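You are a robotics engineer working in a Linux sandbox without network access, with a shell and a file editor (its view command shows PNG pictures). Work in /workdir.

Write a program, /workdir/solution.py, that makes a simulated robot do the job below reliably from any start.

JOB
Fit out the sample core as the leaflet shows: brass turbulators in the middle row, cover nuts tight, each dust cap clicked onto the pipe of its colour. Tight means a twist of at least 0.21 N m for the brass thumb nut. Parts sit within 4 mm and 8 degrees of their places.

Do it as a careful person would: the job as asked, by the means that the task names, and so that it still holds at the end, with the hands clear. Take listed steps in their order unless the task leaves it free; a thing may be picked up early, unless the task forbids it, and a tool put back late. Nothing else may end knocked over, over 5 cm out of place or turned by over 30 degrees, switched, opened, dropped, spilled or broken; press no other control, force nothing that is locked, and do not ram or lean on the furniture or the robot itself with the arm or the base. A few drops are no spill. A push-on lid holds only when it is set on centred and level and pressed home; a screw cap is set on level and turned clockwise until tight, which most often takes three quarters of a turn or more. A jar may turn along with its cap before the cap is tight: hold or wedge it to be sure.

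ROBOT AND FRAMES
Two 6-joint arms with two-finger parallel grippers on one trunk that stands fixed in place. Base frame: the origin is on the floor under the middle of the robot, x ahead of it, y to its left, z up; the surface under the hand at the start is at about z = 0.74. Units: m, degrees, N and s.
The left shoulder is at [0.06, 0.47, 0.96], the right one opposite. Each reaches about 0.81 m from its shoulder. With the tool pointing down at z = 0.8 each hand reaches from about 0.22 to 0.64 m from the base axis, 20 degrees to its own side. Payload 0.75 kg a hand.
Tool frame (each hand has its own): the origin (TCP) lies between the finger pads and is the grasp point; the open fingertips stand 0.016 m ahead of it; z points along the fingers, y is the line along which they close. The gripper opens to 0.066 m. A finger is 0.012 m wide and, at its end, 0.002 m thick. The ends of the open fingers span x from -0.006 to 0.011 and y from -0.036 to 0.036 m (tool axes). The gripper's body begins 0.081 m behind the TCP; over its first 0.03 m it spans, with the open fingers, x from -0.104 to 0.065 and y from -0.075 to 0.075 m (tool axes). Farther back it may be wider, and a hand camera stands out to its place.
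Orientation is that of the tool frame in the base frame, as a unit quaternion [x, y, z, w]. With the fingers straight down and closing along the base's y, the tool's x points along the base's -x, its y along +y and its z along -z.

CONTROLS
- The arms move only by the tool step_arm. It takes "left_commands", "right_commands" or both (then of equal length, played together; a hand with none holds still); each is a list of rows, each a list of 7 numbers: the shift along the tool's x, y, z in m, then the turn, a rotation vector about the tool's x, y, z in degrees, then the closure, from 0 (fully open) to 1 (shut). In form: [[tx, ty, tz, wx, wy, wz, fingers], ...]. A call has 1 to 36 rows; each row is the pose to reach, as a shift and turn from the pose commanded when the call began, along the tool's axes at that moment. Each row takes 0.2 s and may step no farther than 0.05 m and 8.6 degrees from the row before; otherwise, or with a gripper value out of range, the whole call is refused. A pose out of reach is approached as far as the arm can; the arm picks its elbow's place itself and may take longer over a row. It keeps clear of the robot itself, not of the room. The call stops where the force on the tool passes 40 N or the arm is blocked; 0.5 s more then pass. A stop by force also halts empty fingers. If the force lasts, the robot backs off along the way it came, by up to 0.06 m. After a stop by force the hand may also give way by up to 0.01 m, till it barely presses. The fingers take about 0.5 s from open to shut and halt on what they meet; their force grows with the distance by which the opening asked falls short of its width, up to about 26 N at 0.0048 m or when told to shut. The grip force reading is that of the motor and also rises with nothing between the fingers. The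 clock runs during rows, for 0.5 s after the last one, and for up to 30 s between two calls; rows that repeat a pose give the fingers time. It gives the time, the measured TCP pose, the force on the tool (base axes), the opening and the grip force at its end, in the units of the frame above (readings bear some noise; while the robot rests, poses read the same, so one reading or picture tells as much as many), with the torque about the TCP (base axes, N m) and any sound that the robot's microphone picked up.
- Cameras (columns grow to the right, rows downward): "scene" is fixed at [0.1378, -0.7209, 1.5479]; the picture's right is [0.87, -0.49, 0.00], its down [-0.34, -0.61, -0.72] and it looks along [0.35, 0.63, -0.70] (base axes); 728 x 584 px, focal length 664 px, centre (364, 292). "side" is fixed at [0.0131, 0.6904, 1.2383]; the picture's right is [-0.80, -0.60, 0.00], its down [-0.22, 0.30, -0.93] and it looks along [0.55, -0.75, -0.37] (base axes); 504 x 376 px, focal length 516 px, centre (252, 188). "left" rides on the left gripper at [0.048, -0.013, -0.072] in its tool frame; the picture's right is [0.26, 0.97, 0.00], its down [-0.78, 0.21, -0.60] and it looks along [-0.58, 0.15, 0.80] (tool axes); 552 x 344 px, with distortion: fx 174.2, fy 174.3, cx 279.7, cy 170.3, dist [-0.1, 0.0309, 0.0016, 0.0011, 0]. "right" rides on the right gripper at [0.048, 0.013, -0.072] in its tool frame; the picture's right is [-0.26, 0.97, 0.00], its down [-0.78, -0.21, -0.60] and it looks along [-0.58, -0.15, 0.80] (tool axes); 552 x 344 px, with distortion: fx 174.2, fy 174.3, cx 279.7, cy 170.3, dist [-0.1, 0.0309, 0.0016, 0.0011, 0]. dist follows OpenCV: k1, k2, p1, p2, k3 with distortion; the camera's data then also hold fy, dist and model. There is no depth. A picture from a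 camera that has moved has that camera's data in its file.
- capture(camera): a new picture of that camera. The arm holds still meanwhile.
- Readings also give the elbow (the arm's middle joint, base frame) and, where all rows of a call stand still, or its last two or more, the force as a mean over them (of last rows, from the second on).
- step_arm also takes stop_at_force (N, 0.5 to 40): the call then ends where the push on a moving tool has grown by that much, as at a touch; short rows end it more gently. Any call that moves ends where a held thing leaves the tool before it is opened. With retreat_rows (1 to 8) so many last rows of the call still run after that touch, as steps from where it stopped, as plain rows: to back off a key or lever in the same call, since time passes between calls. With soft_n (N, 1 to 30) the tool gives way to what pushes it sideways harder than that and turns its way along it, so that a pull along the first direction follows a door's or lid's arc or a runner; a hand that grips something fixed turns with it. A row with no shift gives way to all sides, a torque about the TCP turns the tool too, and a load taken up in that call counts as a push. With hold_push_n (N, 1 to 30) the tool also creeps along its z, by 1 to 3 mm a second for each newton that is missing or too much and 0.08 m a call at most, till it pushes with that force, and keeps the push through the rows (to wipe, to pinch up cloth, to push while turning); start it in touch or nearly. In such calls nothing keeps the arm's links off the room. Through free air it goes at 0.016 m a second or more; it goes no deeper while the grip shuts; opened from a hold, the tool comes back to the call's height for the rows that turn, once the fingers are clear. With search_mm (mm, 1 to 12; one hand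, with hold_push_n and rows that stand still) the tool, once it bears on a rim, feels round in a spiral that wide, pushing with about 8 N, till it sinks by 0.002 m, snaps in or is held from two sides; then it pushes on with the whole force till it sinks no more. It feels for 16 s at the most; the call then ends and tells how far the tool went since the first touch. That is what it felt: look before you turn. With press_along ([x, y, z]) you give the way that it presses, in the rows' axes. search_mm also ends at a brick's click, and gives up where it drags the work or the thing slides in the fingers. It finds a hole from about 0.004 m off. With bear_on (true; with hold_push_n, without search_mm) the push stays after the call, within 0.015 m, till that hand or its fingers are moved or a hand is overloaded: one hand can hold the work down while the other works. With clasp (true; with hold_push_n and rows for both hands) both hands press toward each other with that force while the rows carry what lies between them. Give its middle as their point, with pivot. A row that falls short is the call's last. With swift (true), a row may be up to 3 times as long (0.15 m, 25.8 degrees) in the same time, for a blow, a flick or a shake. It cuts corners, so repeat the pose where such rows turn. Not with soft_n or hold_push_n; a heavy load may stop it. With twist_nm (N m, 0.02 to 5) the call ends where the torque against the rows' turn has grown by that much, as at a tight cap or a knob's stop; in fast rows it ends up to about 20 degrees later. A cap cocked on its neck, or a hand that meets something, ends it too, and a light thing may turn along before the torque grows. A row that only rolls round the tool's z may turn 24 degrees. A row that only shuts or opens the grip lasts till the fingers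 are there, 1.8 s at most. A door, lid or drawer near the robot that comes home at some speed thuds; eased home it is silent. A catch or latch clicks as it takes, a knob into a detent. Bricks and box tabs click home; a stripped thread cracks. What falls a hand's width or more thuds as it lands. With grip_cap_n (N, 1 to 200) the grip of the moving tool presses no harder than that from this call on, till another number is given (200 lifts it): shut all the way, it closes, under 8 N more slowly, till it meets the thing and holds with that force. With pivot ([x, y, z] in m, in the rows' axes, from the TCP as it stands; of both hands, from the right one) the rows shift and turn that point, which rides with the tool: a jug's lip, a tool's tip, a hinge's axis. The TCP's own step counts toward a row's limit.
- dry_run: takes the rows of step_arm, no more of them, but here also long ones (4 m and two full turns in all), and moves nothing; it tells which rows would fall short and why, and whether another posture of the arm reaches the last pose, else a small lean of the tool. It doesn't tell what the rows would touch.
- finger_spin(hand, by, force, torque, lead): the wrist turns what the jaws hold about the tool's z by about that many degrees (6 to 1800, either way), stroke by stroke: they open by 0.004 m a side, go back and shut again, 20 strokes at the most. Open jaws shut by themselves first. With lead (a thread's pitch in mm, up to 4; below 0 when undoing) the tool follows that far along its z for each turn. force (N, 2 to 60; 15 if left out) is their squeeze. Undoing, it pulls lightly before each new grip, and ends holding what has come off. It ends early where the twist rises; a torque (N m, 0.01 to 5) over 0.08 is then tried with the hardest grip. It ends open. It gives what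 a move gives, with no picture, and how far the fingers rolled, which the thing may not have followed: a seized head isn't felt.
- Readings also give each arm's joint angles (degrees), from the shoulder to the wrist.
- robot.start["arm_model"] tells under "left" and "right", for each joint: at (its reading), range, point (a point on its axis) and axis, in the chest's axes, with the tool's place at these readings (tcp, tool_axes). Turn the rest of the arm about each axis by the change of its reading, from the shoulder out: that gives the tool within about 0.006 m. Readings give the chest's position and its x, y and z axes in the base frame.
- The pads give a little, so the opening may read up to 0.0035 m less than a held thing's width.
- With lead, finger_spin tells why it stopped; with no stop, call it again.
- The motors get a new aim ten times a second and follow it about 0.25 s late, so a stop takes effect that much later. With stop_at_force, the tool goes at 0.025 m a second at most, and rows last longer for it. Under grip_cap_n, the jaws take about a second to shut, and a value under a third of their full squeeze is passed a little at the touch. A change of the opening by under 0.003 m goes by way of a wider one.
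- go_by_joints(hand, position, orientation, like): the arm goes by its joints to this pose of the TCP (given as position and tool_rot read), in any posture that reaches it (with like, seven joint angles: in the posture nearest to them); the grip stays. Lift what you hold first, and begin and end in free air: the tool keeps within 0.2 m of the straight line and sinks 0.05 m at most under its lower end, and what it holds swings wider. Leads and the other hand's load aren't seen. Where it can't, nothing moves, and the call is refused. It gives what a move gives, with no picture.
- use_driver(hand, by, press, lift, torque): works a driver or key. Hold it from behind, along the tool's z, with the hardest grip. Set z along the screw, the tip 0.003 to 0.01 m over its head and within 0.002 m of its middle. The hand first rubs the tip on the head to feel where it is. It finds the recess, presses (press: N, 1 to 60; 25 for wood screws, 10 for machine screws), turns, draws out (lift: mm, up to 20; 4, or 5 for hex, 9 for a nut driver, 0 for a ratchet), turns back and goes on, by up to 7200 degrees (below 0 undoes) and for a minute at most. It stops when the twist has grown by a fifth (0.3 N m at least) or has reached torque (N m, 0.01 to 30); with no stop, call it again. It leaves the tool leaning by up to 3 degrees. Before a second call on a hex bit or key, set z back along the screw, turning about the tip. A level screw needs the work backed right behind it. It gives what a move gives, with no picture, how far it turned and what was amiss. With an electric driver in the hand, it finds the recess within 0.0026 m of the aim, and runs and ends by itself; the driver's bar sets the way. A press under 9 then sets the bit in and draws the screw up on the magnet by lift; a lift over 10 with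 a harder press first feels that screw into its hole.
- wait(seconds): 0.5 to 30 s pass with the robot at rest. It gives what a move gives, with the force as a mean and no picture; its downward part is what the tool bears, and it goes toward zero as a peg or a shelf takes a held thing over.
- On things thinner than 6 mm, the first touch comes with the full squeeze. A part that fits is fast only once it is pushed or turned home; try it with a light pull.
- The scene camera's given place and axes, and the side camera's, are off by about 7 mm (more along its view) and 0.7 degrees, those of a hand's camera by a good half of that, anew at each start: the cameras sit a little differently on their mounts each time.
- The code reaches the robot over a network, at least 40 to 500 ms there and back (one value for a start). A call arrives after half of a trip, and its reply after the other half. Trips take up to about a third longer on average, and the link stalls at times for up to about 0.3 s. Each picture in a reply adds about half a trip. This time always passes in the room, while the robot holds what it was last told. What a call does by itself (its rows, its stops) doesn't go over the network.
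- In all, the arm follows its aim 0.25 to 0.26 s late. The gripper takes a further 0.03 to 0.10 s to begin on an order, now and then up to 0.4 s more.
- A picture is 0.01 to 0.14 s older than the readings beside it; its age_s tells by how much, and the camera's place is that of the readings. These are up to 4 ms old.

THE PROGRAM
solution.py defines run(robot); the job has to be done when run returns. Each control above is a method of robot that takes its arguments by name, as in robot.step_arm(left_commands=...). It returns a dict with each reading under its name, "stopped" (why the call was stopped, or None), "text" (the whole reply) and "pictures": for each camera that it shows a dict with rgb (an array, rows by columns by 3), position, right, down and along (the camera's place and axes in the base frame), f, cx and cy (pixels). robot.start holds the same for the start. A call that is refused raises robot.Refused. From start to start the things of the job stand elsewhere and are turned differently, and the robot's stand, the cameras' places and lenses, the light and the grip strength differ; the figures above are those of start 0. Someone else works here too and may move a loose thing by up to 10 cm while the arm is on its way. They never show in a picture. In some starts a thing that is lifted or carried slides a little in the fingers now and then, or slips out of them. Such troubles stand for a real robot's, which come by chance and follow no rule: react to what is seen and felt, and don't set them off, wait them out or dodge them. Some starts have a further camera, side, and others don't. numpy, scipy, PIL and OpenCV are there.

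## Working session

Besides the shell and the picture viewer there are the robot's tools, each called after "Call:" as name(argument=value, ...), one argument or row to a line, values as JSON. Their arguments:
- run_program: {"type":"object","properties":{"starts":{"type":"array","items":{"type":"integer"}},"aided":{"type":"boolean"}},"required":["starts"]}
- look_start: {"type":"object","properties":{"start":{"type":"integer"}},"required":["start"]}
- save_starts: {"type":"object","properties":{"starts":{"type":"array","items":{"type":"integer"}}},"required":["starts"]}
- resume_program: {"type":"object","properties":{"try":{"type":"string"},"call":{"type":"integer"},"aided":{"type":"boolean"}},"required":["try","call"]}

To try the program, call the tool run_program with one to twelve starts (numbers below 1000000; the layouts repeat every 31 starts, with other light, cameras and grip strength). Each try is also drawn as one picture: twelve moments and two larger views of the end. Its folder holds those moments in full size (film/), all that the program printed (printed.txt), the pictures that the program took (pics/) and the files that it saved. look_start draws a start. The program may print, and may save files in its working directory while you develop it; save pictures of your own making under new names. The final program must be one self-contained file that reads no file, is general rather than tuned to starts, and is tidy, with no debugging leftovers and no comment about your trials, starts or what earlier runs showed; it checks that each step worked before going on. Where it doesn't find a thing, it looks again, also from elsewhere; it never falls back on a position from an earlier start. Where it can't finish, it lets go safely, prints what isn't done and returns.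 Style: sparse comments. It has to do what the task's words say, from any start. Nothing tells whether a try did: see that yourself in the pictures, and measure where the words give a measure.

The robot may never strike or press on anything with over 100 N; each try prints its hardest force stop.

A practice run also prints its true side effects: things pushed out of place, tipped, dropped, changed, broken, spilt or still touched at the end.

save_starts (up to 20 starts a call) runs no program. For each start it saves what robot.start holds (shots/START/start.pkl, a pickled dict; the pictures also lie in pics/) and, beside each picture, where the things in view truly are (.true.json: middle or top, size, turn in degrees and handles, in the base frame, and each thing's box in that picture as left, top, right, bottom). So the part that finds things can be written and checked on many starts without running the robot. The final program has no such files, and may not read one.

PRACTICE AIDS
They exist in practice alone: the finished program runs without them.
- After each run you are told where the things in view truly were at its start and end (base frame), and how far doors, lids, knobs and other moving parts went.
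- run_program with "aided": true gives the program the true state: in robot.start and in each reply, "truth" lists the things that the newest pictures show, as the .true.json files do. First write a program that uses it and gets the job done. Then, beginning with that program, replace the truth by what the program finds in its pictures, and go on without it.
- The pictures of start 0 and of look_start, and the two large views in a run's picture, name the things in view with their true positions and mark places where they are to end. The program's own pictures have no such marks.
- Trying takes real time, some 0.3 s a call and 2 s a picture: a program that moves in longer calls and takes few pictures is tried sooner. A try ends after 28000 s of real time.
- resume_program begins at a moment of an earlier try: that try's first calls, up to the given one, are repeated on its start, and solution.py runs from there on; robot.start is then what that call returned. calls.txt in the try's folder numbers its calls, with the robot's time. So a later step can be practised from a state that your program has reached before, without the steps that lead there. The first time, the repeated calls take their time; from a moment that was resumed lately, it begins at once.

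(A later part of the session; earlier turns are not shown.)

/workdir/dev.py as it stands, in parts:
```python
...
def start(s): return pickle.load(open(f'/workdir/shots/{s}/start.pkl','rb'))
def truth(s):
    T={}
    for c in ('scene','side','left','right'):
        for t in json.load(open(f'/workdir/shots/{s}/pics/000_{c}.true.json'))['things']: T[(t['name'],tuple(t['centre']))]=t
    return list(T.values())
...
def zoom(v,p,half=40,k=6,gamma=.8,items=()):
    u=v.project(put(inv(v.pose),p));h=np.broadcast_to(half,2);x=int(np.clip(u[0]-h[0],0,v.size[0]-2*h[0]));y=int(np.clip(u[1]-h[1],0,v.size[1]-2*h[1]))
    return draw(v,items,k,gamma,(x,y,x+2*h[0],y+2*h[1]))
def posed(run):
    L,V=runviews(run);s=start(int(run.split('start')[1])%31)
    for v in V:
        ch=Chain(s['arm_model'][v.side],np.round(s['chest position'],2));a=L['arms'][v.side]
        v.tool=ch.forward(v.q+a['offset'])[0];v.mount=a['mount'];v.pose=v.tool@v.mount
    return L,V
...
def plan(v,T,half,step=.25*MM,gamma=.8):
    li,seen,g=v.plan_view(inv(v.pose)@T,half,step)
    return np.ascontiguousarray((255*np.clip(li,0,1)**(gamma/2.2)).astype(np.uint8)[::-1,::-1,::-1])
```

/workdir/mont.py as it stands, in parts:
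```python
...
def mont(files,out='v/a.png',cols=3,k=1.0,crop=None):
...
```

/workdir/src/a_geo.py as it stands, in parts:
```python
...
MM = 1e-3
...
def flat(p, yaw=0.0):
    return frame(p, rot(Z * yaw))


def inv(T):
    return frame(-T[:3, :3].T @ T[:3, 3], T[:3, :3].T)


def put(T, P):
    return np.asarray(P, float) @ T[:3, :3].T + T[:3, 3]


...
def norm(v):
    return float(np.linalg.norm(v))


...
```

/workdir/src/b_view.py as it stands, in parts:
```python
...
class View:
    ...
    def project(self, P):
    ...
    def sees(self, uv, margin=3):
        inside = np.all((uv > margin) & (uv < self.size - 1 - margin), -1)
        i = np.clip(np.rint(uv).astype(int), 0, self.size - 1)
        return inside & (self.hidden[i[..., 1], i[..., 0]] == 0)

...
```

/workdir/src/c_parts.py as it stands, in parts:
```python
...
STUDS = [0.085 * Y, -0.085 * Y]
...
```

```bash
cd /workdir && cat harness.py mk.sh x11.py dev.py mont.py; cat m1.py m3.py; ls
```

```text
# ---- development harness
import pickle as _pk, time as _tm, traceback as _tb
np.set_printoptions(precision=2, suppress=True, linewidth=220)
_F = open('log.txt', 'w'); _LOG = []; _MV = []; _N = [0]
def PR(*a): print('[%d]' % _N[0], *a, file=_F, flush=True)
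class _Rb:
    def __init__(s, r): s.r = r; s.start = r.start; s.Refused = r.Refused; s.truth = r.start.get('truth')
    def __getattr__(s, k):
        f = getattr(s.r, k)
        def call(**kw):
            r = f(**kw); _N[0] += 1
            if r.get('truth'): s.truth = r['truth']
            if k != 'capture':
                ex = [l for l in r['text'].split('\n') if l and not l.startswith(('time_s', 'left_', 'right_', 'chest', 'left joints', 'right joints', 'truth'))]
                if ex or r['stopped']: PR('   >>', k, r['stopped'], str(ex)[:500])
            return r
        return call
_look = Arm.look
def _l(s, *a, **k):
    v = _look(s, *a, **k)
    _LOG.append(dict(n=_N[0], side=s.side, rgb=v.rgb, read=v.read, pose=v.pose, q=v.q, tool=s.tool, mount=s.mount, opening=s.opening, f=v.f, c=v.c, dist=v.dist, truth=getattr(s.robot, 'truth', None)))
    return v
Arm.look = _l
def _rec(s, q0, what, o=''):
    r = s.reply
    _MV.append(dict(n=_N[0], side=s.side, q0=q0, q=s.q, aim=s.aim, way=s.way.copy(), F=s.force, M=r[s.side + '_moment'], rows=what, op=s.opening, t=r['time_s']))
    PR('  mv', s.side[0], what, s.tool[:3, 3] * 1e3, 'q', np.round(s.q / DEG), 'lag', (s.aim - s.q) / DEG, 'F', s.force, 'M', r[s.side + '_moment'], 'op %.1f %.1f' % (s.opening * 1e3, r[s.side + '_gripper_force']), 't', r['time_s'], o or '')
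_send, _swing = Arm.send, Arm.swing_to
def _s(s, aims, closure=None, **o):
    q0 = s.q; r = _send(s, aims, closure, **o); _rec(s, q0, len(aims), o); return r
def _sw(s, aim):
    q0 = s.q; r = _swing(s, aim); _rec(s, q0, 0); return r
Arm.send, Arm.swing_to = _s, _sw
_BENCH = []
_binit = Bench.__init__
def _bi(s, *a): _binit(s, *a); _BENCH.append(s)
Bench.__init__ = _bi
def _wrap(body):
    def run(robot):
        try: body(_Rb(robot))
        except Exception: PR(_tb.format_exc()); print(_tb.format_exc().strip().split("\n")[-1])
        b = _BENCH[-1]
        for e in _LOG: e.pop('rgb')
        _pk.dump(dict(pics=_LOG, moves=_MV, core=b.core, arms={a.side: dict(offset=a.offset, mount=a.mount) for a in b.arms}), open('log.pkl', 'wb'))
    return run
#!/bin/bash
cd /workdir; cat src/[a-y]_*.py harness.py "$@" > solution.py; python -c "import ast;ast.parse(open('solution.py').read())"
_mv=Turbulators.move
def mv(s,arm,a,b,plan):
    H=s.slots+s.tubes;PR('MOVE',arm.side,H.index(a),H.index(b)-12,a.metal,'%.1f'%plan[0],np.array(plan[1:])/DEG,'skew %.0f'%(wrap(plan[2]-a.yaw,np.pi)/DEG));_mv(s,arm,a,b,plan)
Turbulators.move=mv
_ih=Turbulators.in_hand
def ih(s,arm,held,d):
    h=_ih(s,arm,held,d);PR('INHAND',None if h is None else (put(inv(held)@h,-BLADE*Z)+BLADE*Z)*1e3,'%.2f'%_CL[-1],'op %.1f'%(arm.opening*1e3));_LOG[-1].update(held=held);return h
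Turbulators.in_hand=ih
_CL=[];_match=match
def match(*a):
    r=_match(*a);_CL.append(r[1]);return r
_rt=Turbulators.read_tab
def rt(s,v,h,a):
    n=len(_CL);r=_rt(s,v,h,a);PR('TAB',s.tubes.index(h),r,'%.2f'%max(_CL[n:]),'off %.1f'%(wrap(h.yaw-s.along,np.pi)/DEG));return r
Turbulators.read_tab=rt
def body(robot):
    B=Bench(robot);L,R=B.arms
    B.calibrate(R);B.calibrate(L)
    PR('core',untwist(B.core)/sigmas(MM,DEG))
    T=Turbulators(B);PR('rack',untwist(B.rack)/sigmas(MM,DEG),[h.metal for h in T.slots])
    try: T.run()
    finally:
        B.busy.look();robot.capture(camera='scene')
    for d,sw,le in((.2,0,25),(.2,35,35)): B.regard(L,B.core[:3,3],d,sw*DEG,le*DEG)
    B.park(L)
run=_wrap(body)
import pickle,json,glob,os,sys,time
import numpy as np,cv2
from mont import mont
np.set_printoptions(precision=2,suppress=True,linewidth=220)
for _f in sorted(glob.glob('/workdir/src/[a-y]_*.py')): exec(compile(open(_f).read(),_f,'exec'))
def start(s): return pickle.load(open(f'/workdir/shots/{s}/start.pkl','rb'))
def truth(s):
    T={}
    for c in ('scene','side','left','right'):
        for t in json.load(open(f'/workdir/shots/{s}/pics/000_{c}.true.json'))['things']: T[(t['name'],tuple(t['centre']))]=t
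    return list(T.values())
def draw(view,items,k=2,gamma=.8,crop=None):
    im=(255*(view.rgb[...,::-1]/255.)**gamma).astype(np.uint8)
    im=cv2.resize(im,None,fx=k,fy=k,interpolation=cv2.INTER_CUBIC)
    for model,T in items:
        e=edges_of(model,T);t,a,st,sh=find_edges(view,T,e,1.5);uv=view.project(put(T,e.P));m=np.abs(np.sum((t-uv)*a,1))
        for u,s,h,d in zip(uv,st,sh,m):
            if np.abs(u).max()<2000: cv2.circle(im,tuple(int(x*16) for x in (u+.5)*k-.5),14,(0,255,0) if s>.25 and d<.9 else (0,0,255) if h else (255,128,0),-1,cv2.LINE_AA,4)
    return im if crop is None else im[int(crop[1]*k):int(crop[3]*k),int(crop[0]*k):int(crop[2]*k)]
def runviews(run):
    L=pickle.load(open(f'/workdir/runs/{run}/log.pkl','rb'))
    fs=[f for f in sorted(glob.glob(f'/workdir/runs/{run}/pics/*.png'),key=lambda f:int(os.path.basename(f).split('_')[0])) if not os.path.basename(f).startswith('000') and f.endswith(('left.png','right.png'))]
    V=[]
    for f,p in zip(fs[-len(L['pics']):],L['pics']):
        r=p['read'];v=View(dict(rgb=cv2.imread(f)[...,::-1],position=r[:3,3],right=r[:3,0],down=r[:3,1],along=r[:3,2],f=p['f'][0],fy=p['f'][1],cx=p['c'][0]+.5,cy=p['c'][1]+.5,dist=p['dist']))
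        v.pose=p['pose'];v.file=f
        for k in('n','side','q','tool','mount','opening','truth'): setattr(v,k,p[k])
        v.log=p
        for side in(-1,1):
            for hull in FINGER_HULLS: v.hide(put(inv(v.mount),filled(finger_points(v.opening,side,hull))))
        V.append(v)
    return L,V
def zoom(v,p,half=40,k=6,gamma=.8,items=()):
    u=v.project(put(inv(v.pose),p));h=np.broadcast_to(half,2);x=int(np.clip(u[0]-h[0],0,v.size[0]-2*h[0]));y=int(np.clip(u[1]-h[1],0,v.size[1]-2*h[1]))
    return draw(v,items,k,gamma,(x,y,x+2*h[0],y+2*h[1]))
def posed(run):
    L,V=runviews(run);s=start(int(run.split('start')[1])%31)
    for v in V:
        ch=Chain(s['arm_model'][v.side],np.round(s['chest position'],2));a=L['arms'][v.side]
        v.tool=ch.forward(v.q+a['offset'])[0];v.mount=a['mount'];v.pose=v.tool@v.mount
    return L,V
def measure(make,th,sig,items,reaches=(4,3,2,1.5,1.5),slack=(.3*MM,.06*DEG)):
    """items: (view, place of the model in the room); th shared"""
    th=np.array(th,float);th0=th.copy();n=len(th);T0=[inv(v.pose)@P for v,P in items];Ts=list(T0);sig=np.maximum(np.broadcast_to(sig,n),1e-8)
    for reach in reaches:
        H=np.diag(sig**-2.);g=-(th-th0)/sig**2;loc=[];al=[]
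        for (v,_),T,P0 in zip(items,Ts,T0):
            eye=inv(T)[:3,3];e=make(th)(eye).done();t,a,st,sh=find_edges(v,T,e,reach)
            f=lambda P,T:np.sum((v.project(put(T,P))-t)*a,1)
            r=f(e.P,T);Jt=[]
            for d in np.eye(n)*1e-7:
                P=make(th+d)(eye).done().P;Jt.append((f(P,T)-r)/1e-7 if len(P)==len(r) else r*0)
            Jt=np.column_stack(Jt);Jp=np.column_stack([(f(e.P,twist(d)@T)-r)/1e-6 for d in np.eye(6)*1e-6])
            w=st/(1+(r/(.4*reach))**2)**2/.4**2;W=sigmas(*slack)**-2
            A=Jp.T@(Jp*w[:,None])+np.diag(W);B=Jp.T@(Jt*w[:,None]);gp=-Jp.T@(w*r)-W*untwist(T@inv(P0));Ai=np.linalg.inv(A)
            H=H+Jt.T@(Jt*w[:,None])-B.T@Ai@B;g=g-Jt.T@(w*r)-B.T@Ai@gp;loc.append((Ai,B,gp));al+=list(np.abs(r[st>.25]))
        d=np.linalg.solve(H,g);th=th+d;Ts=[twist(Ai@(gp-B@d))@T for T,(Ai,B,gp) in zip(Ts,loc)]
    return th,Ts,(round(np.median(al),2),len(al)),np.sqrt(np.diag(np.linalg.inv(H)))
def plan(v,T,half,step=.25*MM,gamma=.8):
    li,seen,g=v.plan_view(inv(v.pose)@T,half,step)
    return np.ascontiguousarray((255*np.clip(li,0,1)**(gamma/2.2)).astype(np.uint8)[::-1,::-1,::-1])
import sys,cv2,numpy as np
def mont(files,out='v/a.png',cols=3,k=1.0,crop=None):
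    ims=[]
    for f in files:
        im=cv2.imread(f) if isinstance(f,str) else f
        if crop: im=im[crop[1]:crop[3],crop[0]:crop[2]]
        im=cv2.resize(im,None,fx=k,fy=k,interpolation=cv2.INTER_CUBIC if k>1 else cv2.INTER_AREA)
        if isinstance(f,str): cv2.putText(im,f.split('/')[-1][:-4],(4,16),0,.55,(0,255,255),1)
        ims.append(im)
    H=max(i.shape[0] for i in ims);W=max(i.shape[1] for i in ims)
    ims=[cv2.copyMakeBorder(i,0,H-i.shape[0]+2,0,W-i.shape[1]+2,cv2.BORDER_CONSTANT) for i in ims]
    while len(ims)%cols: ims.append(np.zeros_like(ims[0]))
    cv2.imwrite(out,np.vstack([np.hstack(ims[i:i+cols]) for i in range(0,len(ims),cols)]))
if __name__=='__main__':
    import argparse
    a=argparse.ArgumentParser();a.add_argument('f',nargs='+');a.add_argument('-o',default='v/a.png');a.add_argument('-c',type=int,default=3);a.add_argument('-k',type=float,default=1);a.add_argument('-r',type=int,nargs=4)
    a=a.parse_args();mont(a.f,a.o,a.c,a.k,a.r)
from dev import *
for run in('006_start21','006_start4','006_start9'):
    L,V=posed(run);C=L['core']
    for v in V:
        f=refine(v,core_model,inv(v.pose)@C,sigmas(.6*MM,.1*DEG),(2.5,1.5))
        if f.count>80: v.pose=C@inv(f.T)
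    for sg,hue in((1,RED),(-1,BLUE)):
        def make(t):
            def m(eye):
                e=Edges();x,y,zt,r,zb0,zb1,rb=t
                e.circle([x,sg*y,zt],r,LIGHT,.3,28);e.flanks(eye,np.array([x,sg*y,zb0]),zb1-zb0,rb,hue,.5,1.01*MM)
                e.circle([x,sg*y,zb0],rb,hue,.5,28,eye-[x,sg*y,0]);e.circle([x,sg*y,zb1],rb,hue,-.5,28,eye-[x,sg*y,0]);return e
            return m
        it=[(v,C) for v in V if norm(put(inv(v.pose)@C,[0,sg*.135,0]))<.22 and v.sees(v.project(put(inv(v.pose)@C,[0,sg*.135,-.01])))]
        th,Ts,med,sd=measure(make,np.array([0,135,2,8,-29,-21,8.5])*MM,3*MM,it);print(run,'pipe',sg,th*1e3,med,sd*1e3,len(it))
    for t in V[0].truth:
        if 'nut' in t['name'] or 'cap' in t['name']:
            p=np.array(t['centre']);p[2]=TABLE;nut='nut' in t['name']
            def make(t):
                def m(eye):
                    e=Edges();x,y,z0,z1,r,rh=t
                    e.drum(eye,[x,y,z0],z1-z0,r,YELLOW if nut else RED,.4)
                    if nut: e.circle([x,y,z1],rh,LIGHT,-.4,16)
                    return e
                return m
            it=[(v,flat(p)) for v in V if norm(put(inv(v.pose),p))<.24 and v.sees(v.project(put(inv(v.pose),p)))]
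            if len(it)<3: continue
            th,Ts,med,sd=measure(make,np.array([0,0,0,15 if nut else 17,14 if nut else 11.5,4.5])*MM,3*MM,it);print(run,t['name'],th*1e3,med,sd*1e3,len(it))
from dev import *
def moved(m,x,y,z,a):
    T=flat([x,y,z],a)
    def model(eye):
        e=m(put(inv(T),eye))
        for p in e.parts: p[:,:3]=put(T,p[:,:3]);p[:,3:6]=p[:,3:6]@T[:3,:3].T;p[:,6:9]=p[:,6:9]@T[:3,:3].T
        return e
    return model
out=[]
for run in('006_start21','006_start4','006_start9'):
    L,V=posed(run);C=L['core'];tr=V[0].truth
    def near(p,d=.3): return [v for v in V if norm(put(inv(v.pose),p))<d and v.sees(v.project(put(inv(v.pose),p)))]
    tb=[t for t in tr if 'turb' in t['name']];P=np.array([t['centre'] for t in tb]);yaw=np.radians(np.mean([t['yaw'] for t in tb])+90)
    R0=flat([*P.mean(0)[:2],C[2,3]],yaw)@frame([.069/11,-.04/11,0])
    def make(t):
        def m(eye):
            e=Edges();px,py,r,hx,hy,th=t[4:]
            for i in(-1.5,-.5,.5,1.5):
                for j in(-1,0,1): e.circle([i*px,j*py,0],r,LIGHT,-.4,16)
            for out,al,d,w in((X,Y,hx,.066),(-X,Y,hx,.066),(Y,X,hy,.086),(-Y,X,hy,.086)):
                if eye@out<.07 if out[1] else eye@out<.09: e.line(d*out-w*al,d*out+w*al,out,WARM,.25)
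            return e
        return moved(m,*t[:4])
    it=[(v,R0) for v in V[11:16]]
    th,Ts,med,sd=measure(make,np.array([0,0,0,0,46,40,10.4,90,70,3])*MM,np.array([5,5,2,20,1,1,1,3,3,1])*MM,it,(6,5,4,3,2,1.5,1.5));print(run,'rack',th*1e3,med,sd*1e3)
    if run.endswith('21'): out+=[draw(v,[(make(th),T)],1.5,crop=(100,0,450,200)) for (v,_),T in zip(it,Ts)][:4]
    for t in tr:
        if 'gasket' in t['name']:
            G=flat([*t['centre'][:2],C[2,3]-.054],np.radians(t['yaw']));it=[(v,G) for v in near(G[:3,3])]
            def make(t):
                def m(eye):
                    e=Edges();hx,hy,wx,wy,d,r=t[4:]
                    for out,al,dd,w in((X,Y,hx,.06),(-X,Y,hx,.06),(Y,X,hy,.098),(-Y,X,hy,.098)): e.line(dd*out-w*al-.001*Z,dd*out+w*al-.001*Z,out,GREEN,.25)
                    for out,al,dd,w in((X,Y,wx,.046),(-X,Y,wx,.046),(Y,X,wy,.07),(-Y,X,wy,.07)): e.line(dd*out-w*al-.001*Z,dd*out+w*al-.001*Z,-out,GREEN,.25)
                    for s in(-1,1): e.circle([s*d,0,-.001],r,GREEN,-.25,14)
                    return e
                return moved(m,*t[:4])
            th,Ts,med,sd=measure(make,np.array([0,0,0,0,100,62,74,50,85,5])*MM,np.array([5,5,2,20,2,2,3,3,1,1])*MM,it,(6,5,4,3,2,1.5,1.5));print(run,'gasket',th*1e3,med,sd*1e3,len(it))
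            if run.endswith('21'): out+=[draw(v,[(make(th),T)],1.5,crop=(100,0,450,200)) for (v,_),T in zip(it,Ts)][-3:]
        if 'cover' in t['name']:
            G=flat([*t['centre'][:2],C[2,3]-.047],np.radians(t['yaw']));it=[(v,G) for v in near(G[:3,3])]
            if len(it)<3: continue
            def make(t):
                def m(eye):
                    e=Edges();hx,hy,h,d,r,rn,ri,hn=t[4:]
                    for out,al,dd,w,d0 in((X,Y,hx,.058,.1),(-X,Y,hx,.058,.1),(Y,X,hy,.098,.06),(-Y,X,hy,.098,.06)):
                        z=-h*Z*(eye@out>d0);e.line(dd*out-w*al+z,dd*out+w*al+z,out,WARM,.2)
                    for s in(-1,1): e.circle([s*d,0,0],r,LIGHT,-.5,14)
                    e.circle([0,0,hn],ri,LIGHT,-.4,30);e.circle([0,0,hn],rn,LIGHT,.25,30,eye);e.circle([0,0,0],rn,LIGHT,-.2,30,eye)
                    return e
                return moved(m,*t[:4])
            th,Ts,med,sd=measure(make,np.array([0,0,0,0,100,60,25,85,5,21,18,25])*MM,np.array([5,5,3,20,2,2,3,1,1,3,3,3])*MM,it,(6,5,4,3,2,1.5,1.5));print(run,'cover',th*1e3,med,sd*1e3,len(it))
            if run.endswith('21'): out+=[draw(v,[(make(th),T)],1.5,crop=(100,0,450,200)) for (v,_),T in zip(it,Ts)][-3:]
mont(out,cols=3)
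a1.py
arm0.py
blade.pkl
body.py
bundle.py
cam.py
corefits.pkl
cores.pkl
dev.py
harness.py
head.py
kin.py
kinfit.pkl
m1.py
m2.py
m3.py
m4.py
m5.py
mk.sh
mont.py
pics
runs
shots
solution.py
src
start0
t1.py
t10.py
t11.py
t12.py
t13.py
t2.py
t20.py
t21.py
t22.py
t23.py
t24.py
t25.py
t26.py
t3.py
t4.py
t5.py
t6.py
t7.py
t8.py
t9.py
v
x1.py
x10.py
x11.py
x2.py
x3.py
x4.py
x5.py
x6.py
x7.py
x8.py
```

View /workdir/start0/pics/000_scene.png

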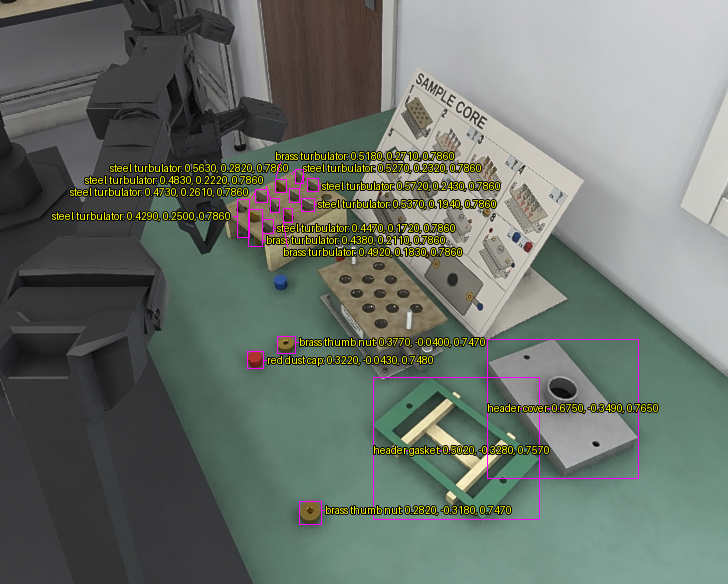

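```bash
cd /workdir && ls v runs | head -80; grep -v '  mv' runs/020_start4/log.txt | cut -c1-220 | tail -30; cat shots/0/pics/000_scene.true.json | head -60
```

```text
runs:
003_start0
004_start0
004_start2
004_start9
005_start0
005_start13
005_start2
005_start9
006_start21
006_start4
006_start9
007_start0
007_start2
007_start9
008_start0
009_start0
010_start0
010_start9
011_start0
011_start9
012_start0
013_start0
014_start0
015_start0
016_start0
017_start0
018_start0
018_start16
018_start4
018_start8
019_start4
019_start8
020_start4
020_start8

v:
a.png
b.png
c.png
m0.png
m12.png
m18.png
m24.png
m30.png
m6.png
[44] core [634.73  23.49 812.94   0.     0.    -0.44]
[48] rack [539.73 216.54 811.51   0.     0.    17.35] ['steel', 'brass', 'steel', 'brass', 'steel', 'steel', 'steel', 'steel', 'brass', None, 'steel', 'steel']
[48] MOVE left 2 1 steel 11.7 [ 58.   -70.4  -37.52] skew 2
[58] INHAND [ 0.81 -0.11 -0.2 ] 0.84 op 0.7
[76] TAB 1 False 0.53 off 0.0
[76] TAB 1 True 0.74 off 60.6
[87] TAB 1 False 0.53 off 0.0
[87] TAB 1 True 0.73 off 59.3
[97] TAB 1 False 0.52 off 0.0
[97] TAB 1 True 0.71 off 59.1
[107] TAB 1 False 0.53 off 0.0
[107] TAB 1 True 0.73 off 60.0
[118] TAB 1 False 0.52 off 0.0
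[118] TAB 1 True 0.73 off 59.7
[120] Traceback (most recent call last):
  File "solution.py", line 1190, in run
    try: body(_Rb(robot))
         ~~~~^^^^^^^^^^^^
  File "solution.py", line 1216, in body
    try: T.run()
         ~~~~~^^
  File "solution.py", line 1148, in run
    self.fill(row, metal)
    ~~~~~~~~~^^^^^^^^^^^^
  File "solution.py", line 1141, in fill
    raise Trouble("a tube is out of reach")
<run_path>.Trouble: a tube is out of reach

{"time_s": 0.0, "things": [{"name": "steel turbulator", "centre": [0.429, 0.25, 0.786], "size": [0.028, 0.018, 0.08], "yaw": -86.0, "tilt": 0, "foot_top_z": [0.746, 0.826], "box": [237, 199, 249, 237]}, {"name": "steel turbulator", "centre": [0.447, 0.172, 0.786], "size": [0.028, 0.018, 0.08], "yaw": -77.0, "tilt": 0, "foot_top_z": [0.746, 0.826], "box": [262, 219, 273, 233]}, {"name": "steel turbulator", "centre": [0.473, 0.261, 0.786], "size": [0.028, 0.018, 0.08], "yaw": -68.0, "tilt": 0, "foot_top_z": [0.746, 0.826], "box": [255, 189, 267, 202]}, {"name": "steel turbulator", "centre": [0.483, 0.222, 0.786], "size": [0.028, 0.018, 0.08], "yaw": -86.0, "tilt": 0, "foot_top_z": [0.746, 0.826], "box": [270, 198, 279, 212]}, {"name": "steel turbulator", "centre": [0.527, 0.232, 0.786], "size": [0.028, 0.018, 0.08], "yaw": -77.0, "tilt": 0, "foot_top_z": [0.746, 0.826], "box": [289, 188, 299, 202]}, {"name": "steel turbulator", "centre": [0.537, 0.194, 0.786], "size": [0.028, 0.018, 0.08], "yaw": -68.0, "tilt": 0, "foot_top_z": [0.746, 0.826], "box": [301, 198, 314, 211]}, {"name": "steel turbulator", "centre": [0.563, 0.282, 0.786], "size": [0.028, 0.018, 0.08], "yaw": -86.0, "tilt": 0, "foot_top_z": [0.746, 0.826], "box": [295, 169, 303, 183]}, {"name": "steel turbulator", "centre": [0.572, 0.243, 0.786], "size": [0.028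, 0.018, 0.08], "yaw": -77.0, "tilt": 0, "foot_top_z": [0.746, 0.826], "box": [307, 178, 318, 191]}, {"name": "brass turbulator", "centre": [0.438, 0.211, 0.786], "size": [0.028, 0.018, 0.08], "yaw": -68.0, "tilt": 0, "foot_top_z": [0.746, 0.826], "box": [248, 209, 262, 246]}, {"name": "brass turbulator", "centre": [0.492, 0.183, 0.786], "size": [0.028, 0.018, 0.08], "yaw": -86.0, "tilt": 0, "foot_top_z": [0.746, 0.826], "box": [283, 208, 292, 222]}, {"name": "brass turbulator", "centre": [0.518, 0.271, 0.786], "size": [0.028, 0.018, 0.08], "yaw": -77.0, "tilt": 0, "foot_top_z": [0.746, 0.826], "box": [275, 179, 286, 192]}, {"name": "header gasket", "centre": [0.502, -0.328, 0.757], "size": [0.2, 0.124, 0.002], "yaw": -75.0, "tilt": 0, "foot_top_z": [0.756, 0.758], "box": [373, 377, 539, 519]}, {"name": "header cover", "centre": [0.675, -0.349, 0.765], "size": [0.2, 0.12, 0.05], "yaw": -96.0, "tilt": 0, "foot_top_z": [0.74, 0.79], "box": [487, 339, 638, 478]}, {"name": "brass thumb nut", "centre": [0.377, -0.04, 0.747], "size": [0.028, 0.028, 0.015], "yaw": -120.0, "tilt": 0, "foot_top_z": [0.74, 0.755], "box": [277, 336, 295, 353]}, {"name": "brass thumb nut", "centre": [0.282, -0.318, 0.747], "size": [0.028, 0.028, 0.015], "yaw": -72.0, "tilt": 0, "foot_top_z": [0.74, 0.755], "box": [299, 501, 321, 524]}, {"name": "red dust cap", "centre": [0.322, -0.043, 0.748], "size": [0.023, 0.023, 0.017], "yaw": -20.0, "tilt": 0, "foot_top_z": [0.74, 0.757], "box": [247, 351, 263, 368]}]}
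```

```bash
cd /workdir && cat > t30.py <<'E'
from dev import *
out=[]
for run in('006_start21','006_start4','006_start9'):
    L,V=posed(run);C=L['core']
    c=[]
    for v in V:
        for s in STUDS:
            p=put(C,s+.025*Z);P=put(inv(v.pose),p)
            if v.sees(v.project(P),20): c.append((norm(P),v,p))
    c.sort(key=lambda a:a[0])
    for d,v,p in c[:4]:
        print(run,v.file,d);out.append(zoom(v,p,40,4))
mont(out,cols=4)
s=start(0);m=s['arm_model']['right']
for k in m: print(k,m[k])
E
python t30.py
```

```text
006_start21 /workdir/runs/006_start21/pics/090_left.png 0.14264553124055698
006_start21 /workdir/runs/006_start21/pics/021_left.png 0.14688224294857172
006_start21 /workdir/runs/006_start21/pics/024_left.png 0.15248359830388222
006_start21 /workdir/runs/006_start21/pics/152_right.png 0.15840149418883803
006_start4 /workdir/runs/006_start4/pics/089_left.png 0.14140716057112201
006_start4 /workdir/runs/006_start4/pics/021_left.png 0.1536021436785439
006_start4 /workdir/runs/006_start4/pics/151_right.png 0.15360821540290504
006_start4 /workdir/runs/006_start4/pics/024_left.png 0.1622449737277888
006_start9 /workdir/runs/006_start9/pics/021_left.png 0.14467453537276737
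006_start9 /workdir/runs/006_start9/pics/024_left.png 0.14546863032099464
006_start9 /workdir/runs/006_start9/pics/151_right.png 0.15116731437798972
006_start9 /workdir/runs/006_start9/pics/123_right.png 0.15462347025890613
at [60.23, 15.31, 0.0, 66.55, 0.06, 98.96, 60.16]
range [[-175.0, 175.0], [-104.0, 70.0], [0.0, 0.0], [2.0, 178.0], [-175.0, 175.0], [-105.0, 126.0], [-175.0, 175.0]]
point [[0.06, -0.47, -0.0481], [0.06, -0.47, 0.0], [0.06, -0.47, 0.0], [0.1278, -0.3514, 0.2736], [0.2261, -0.1795, 0.302], [0.2753, -0.0936, 0.3161], [0.2744, -0.0948, 0.2114]]
axis [[0.0, 0.0, 1.0], [-0.868, 0.4965, 0.0], [0.0, 0.0, 0.0], [-0.868, 0.4965, 0.0], [0.4915, 0.8593, 0.1416], [-0.8681, 0.4964, 0.001], [-0.0079, -0.0119, -0.9999]]
slides [False, False, False, False, False, False, False]
tcp [0.2738, -0.096, 0.1164]
tool_axes [[-1.0, -0.0006, 0.0072], [-0.0007, 0.9999, -0.0119], [-0.0072, -0.0119, -0.9999]]
```

View /workdir/v/a.png

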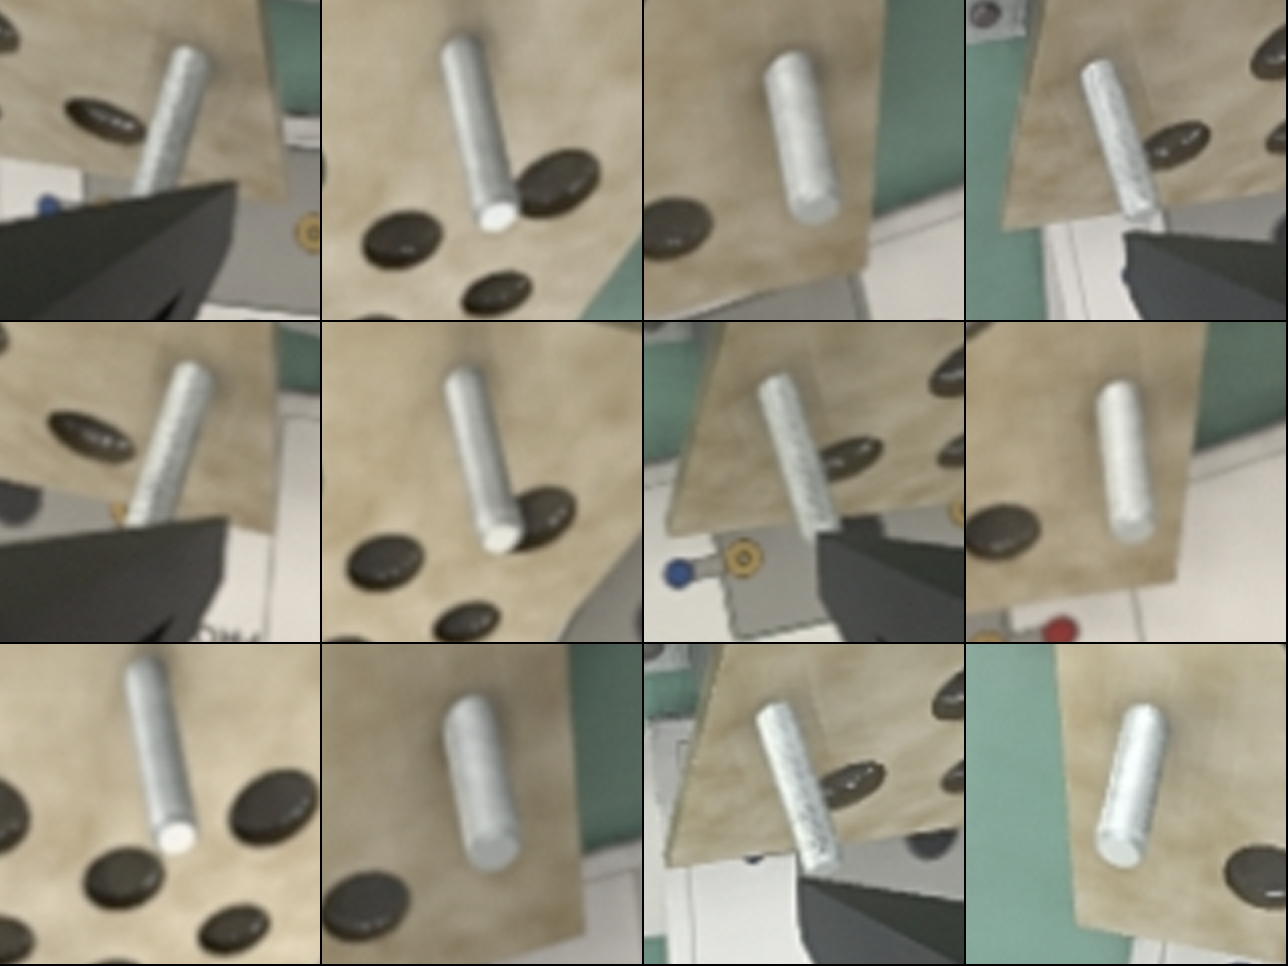

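```bash
cd /workdir && cat > t31.py <<'E'
from dev import *
cores=pickle.load(open('cores.pkl','rb'))
for s in range(31):
    T=truth(s);c=np.array(cores[s]).ravel()
    r='%2d core %s '%(s,np.round(c[:2] if len(c)<16 else c[[3,7]],2))
    for k in('gasket','cover','nut','red','blue','stand','leaflet'):
        r+=k[:3]+' '+' '.join('(%.2f %.2f%s)'%(*t['centre'][:2],' %d'%t['yaw'] if k in('gasket','cover') else '') for t in T if k in t['name'])+' '
    print(r)
print({t['name'] for s in range(31) for t in truth(s)})
mont([f'shots/{s}/pics/000_right.png' for s in (1,4,8,10,17,22,25,28,30)],cols=3,k=.8)
E
python t31.py
```

```text
 0 core [ 0.54 -0.07] gas (0.50 -0.33 -75) cov (0.68 -0.35 -96) nut (0.38 -0.04) (0.28 -0.32) red (0.32 -0.04) blu  sta  lea  
 1 core [0.59 0.03] gas (0.49 -0.24 -97) cov (0.69 -0.30 -101) nut (0.43 0.08) (0.47 0.02) red (0.39 -0.01) blu  sta  lea  
 2 core [ 0.54 -0.08] gas (0.44 -0.38 -103) cov (0.65 -0.34 -80) nut (0.37 -0.04) (0.41 -0.14) red (0.40 0.02) blu  sta  lea  
 3 core [ 0.54 -0.03] gas (0.46 -0.30 -81) cov (0.67 -0.32 -80) nut (0.36 -0.04) (0.42 -0.11) red (0.41 -0.01) blu  sta  lea  
 4 core [0.63 0.03] gas (0.58 -0.24 -90) cov (0.73 -0.25 88) nut (0.52 0.02) (0.35 -0.13) red (0.52 -0.05) blu  sta  lea  
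 5 core [ 0.53 -0.02] gas (0.48 -0.31 -99) cov (0.66 -0.32 -88) nut (0.40 0.01) (0.42 -0.13) red (0.28 -0.00) blu  sta  lea  
 6 core [ 0.53 -0.07] gas (0.48 -0.36 -92) cov (0.63 -0.32 -89) nut (0.26 -0.18) (0.39 -0.05) red (0.34 -0.16) blu  sta  lea  
 7 core [ 0.55 -0.04] gas (0.50 -0.37 -86) cov (0.68 -0.35 -104) nut (0.34 -0.33) (0.37 -0.18) red (0.40 -0.09) blu  sta  lea  
 8 core [ 0.59 -0.05] gas (0.50 -0.37 -91) cov (0.75 -0.35 -98) nut (0.42 -0.11) (0.56 -0.23) red (0.47 -0.08) blu  sta  lea  
 9 core [ 0.55 -0.06] gas (0.43 -0.33 -70) cov (0.64 -0.36 -79) nut (0.37 -0.04) (0.42 -0.10) red (0.47 0.07) blu  sta  lea  
10 core [0.59 0.01] gas (0.51 -0.25 -101) cov (0.72 -0.25 -100) nut (0.49 -0.03) (0.42 -0.06) red (0.50 0.11) blu  sta  lea  
11 core [0.54 0.03] gas (0.46 -0.25 -65) cov (0.65 -0.24 -93) nut (0.41 0.02) (0.41 -0.09) red (0.39 0.09) blu  sta  lea  
12 core [0.54 0.02] gas (0.38 -0.20 -87) cov (0.67 -0.26 -95) nut (0.41 -0.05) (0.37 0.11) red (0.37 0.04) blu  sta  lea  
13 core [ 0.53 -0.08] gas (0.38 -0.33 -105) cov (0.64 -0.34 -93) nut (0.36 -0.10) (0.43 -0.10) red (0.35 -0.16) blu  sta  lea  
14 core [ 0.54 -0.07] gas (0.37 -0.35 -80) cov (0.66 -0.34 -88) nut (0.54 -0.22) (0.34 -0.07) red (0.42 -0.19) blu  sta  lea  
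15 core [ 0.58 -0.01] gas (0.52 -0.32 -82) cov (0.68 -0.33 -89) nut (0.54 -0.17) (0.37 -0.01) red (0.47 -0.08) blu  sta  lea  
16 core [ 0.54 -0.06] gas (0.43 -0.37 -60) cov (0.68 -0.40 -118) nut (0.38 -0.11) (0.42 -0.21) red (0.42 -0.02) blu  sta  lea  
17 core [0.54 0.03] gas (0.49 -0.25 -86) cov (0.69 -0.28 92) nut (0.43 0.09) (0.43 0.03) red (0.38 -0.10) blu  sta  lea  
18 core [0.54 0.04] gas (0.37 -0.21 -82) cov (0.68 -0.28 -123) nut (0.38 0.13) (0.52 -0.13) red (0.43 0.05) blu  sta  lea  
19 core [ 0.53 -0.05] gas (0.39 -0.35 -58) cov (0.67 -0.36 -102) nut (0.44 -0.09) (0.35 -0.06) red (0.47 0.07) blu  sta  lea  
20 core [0.53 0.04] gas (0.40 -0.25 -94) cov (0.69 -0.24 -105) nut (0.38 -0.05) (0.55 -0.16) red (0.44 -0.03) blu  sta  lea  
21 core [ 0.57 -0.02] gas (0.53 -0.34 -79) cov (0.72 -0.29 -67) nut (0.48 -0.05) (0.48 -0.11) red (0.48 0.00) blu  sta  lea  
22 core [ 0.53 -0.03] gas (0.47 -0.29 -88) cov (0.63 -0.31 -94) nut (0.25 -0.15) (0.38 -0.07) red (0.35 -0.19) blu  sta  lea  
23 core [ 0.53 -0.07] gas (0.44 -0.30 -91) cov (0.68 -0.33 -106) nut (0.40 -0.09) (0.41 -0.16) red (0.41 -0.04) blu  sta  lea  
24 core [ 0.52 -0.14] gas (0.54 -0.45 -55) cov (0.73 -0.38 -84) nut (0.54 -0.28) (0.43 -0.21) red (0.34 -0.21) blu  sta  lea  
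25 core [ 0.53 -0.02] gas (0.56 -0.32 -102) cov (0.73 -0.29 -93) nut (0.29 -0.09) (0.48 -0.16) red (0.40 0.04) blu  sta  lea  
26 core [0.54 0.04] gas (0.45 -0.23 -91) cov (0.67 -0.24 -112) nut (0.42 0.00) (0.39 -0.09) red (0.37 -0.01) blu  sta  lea  
27 core [ 0.53 -0.07] gas (0.47 -0.34 -92) cov (0.64 -0.36 -92) nut (0.43 -0.10) (0.38 -0.12) red (0.38 -0.07) blu  sta  lea  
28 core [ 0.52 -0.06] gas (0.51 -0.31 -87) cov (0.70 -0.34 -106) nut (0.32 -0.31) (0.43 -0.10) red (0.35 -0.19) blu  sta  lea  
29 core [ 0.55 -0.02] gas (0.40 -0.25 -88) cov (0.64 -0.33 -80) nut (0.40 -0.00) (0.46 -0.03) red (0.33 -0.04) blu  sta  lea  
30 core [ 0.59 -0.06] gas (0.54 -0.38 -97) cov (0.70 -0.37 -85) nut (0.47 -0.11) (0.49 -0.24) red (0.46 -0.04) blu  sta  lea  
{'header gasket', 'red dust cap', 'header cover', 'brass turbulator', 'steel turbulator', 'brass thumb nut'}
```

View /workdir/v/a.png

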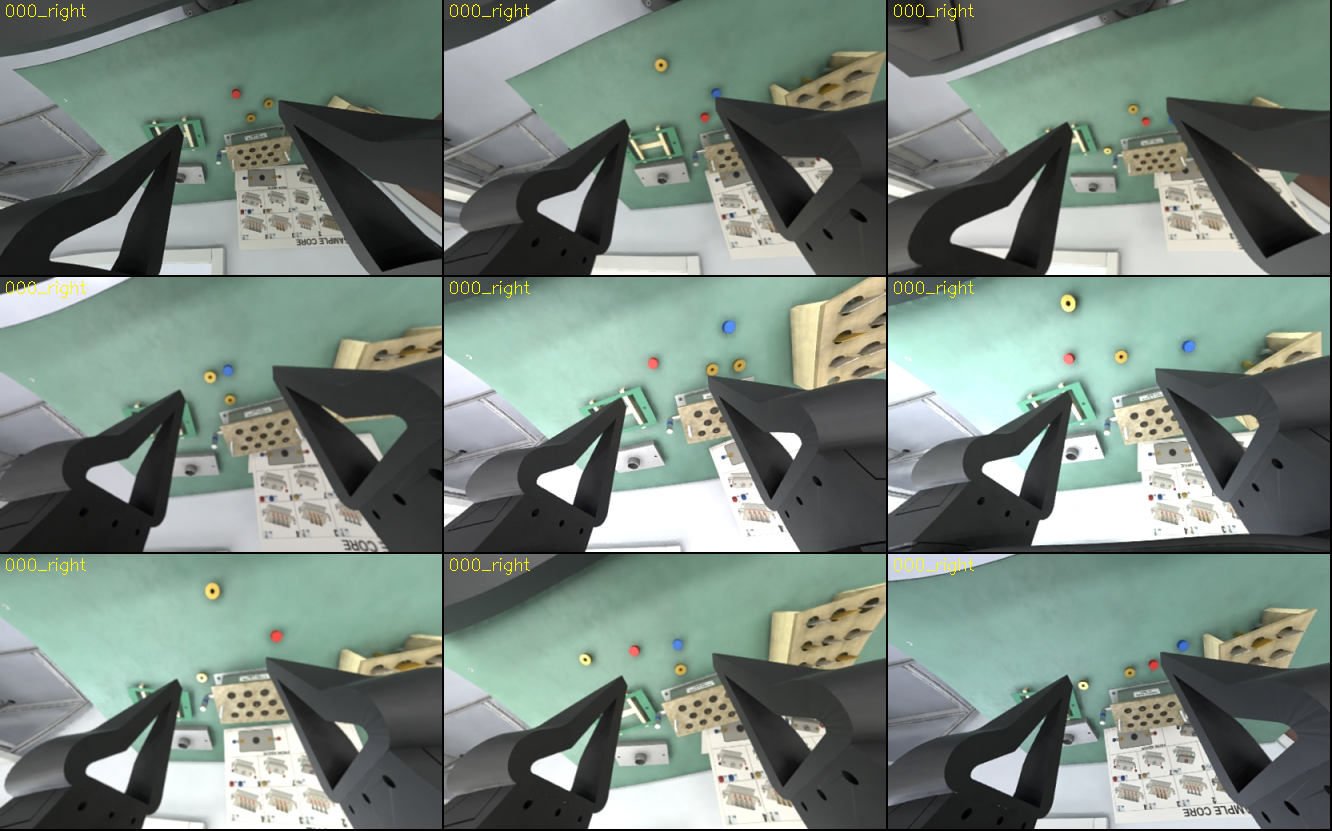

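```bash
cd /workdir && cat > t32.py <<'E'
from dev import *
out=[]
for run in('006_start21','006_start9'):
    L,V=posed(run);C=L['core'];tr=V[0].truth
    def near(p,d=.3): return sorted([v for v in V if norm(put(inv(v.pose),p))<d and v.sees(v.project(put(inv(v.pose),p)))],key=lambda v:norm(put(inv(v.pose),p)))
    for t in tr:
        if 'gasket' in t['name']:
            G=flat([*t['centre'][:2],C[2,3]-.054],np.radians(t['yaw']))
            for v in near(G[:3,3])[:2]: out.append(plan(v,G,(.12,.09),.5*MM))
    for t in tr:
        if 'cover' in t['name']:
            G=flat([*t['centre'][:2],C[2,3]-.047],np.radians(t['yaw']))
            for v in near(G[:3,3],.4)[:2]: out.append(plan(v,G,(.12,.09),.5*MM))
mont(out,cols=4,k=.9)
E
python t32.py
```

```text
(no output)
```

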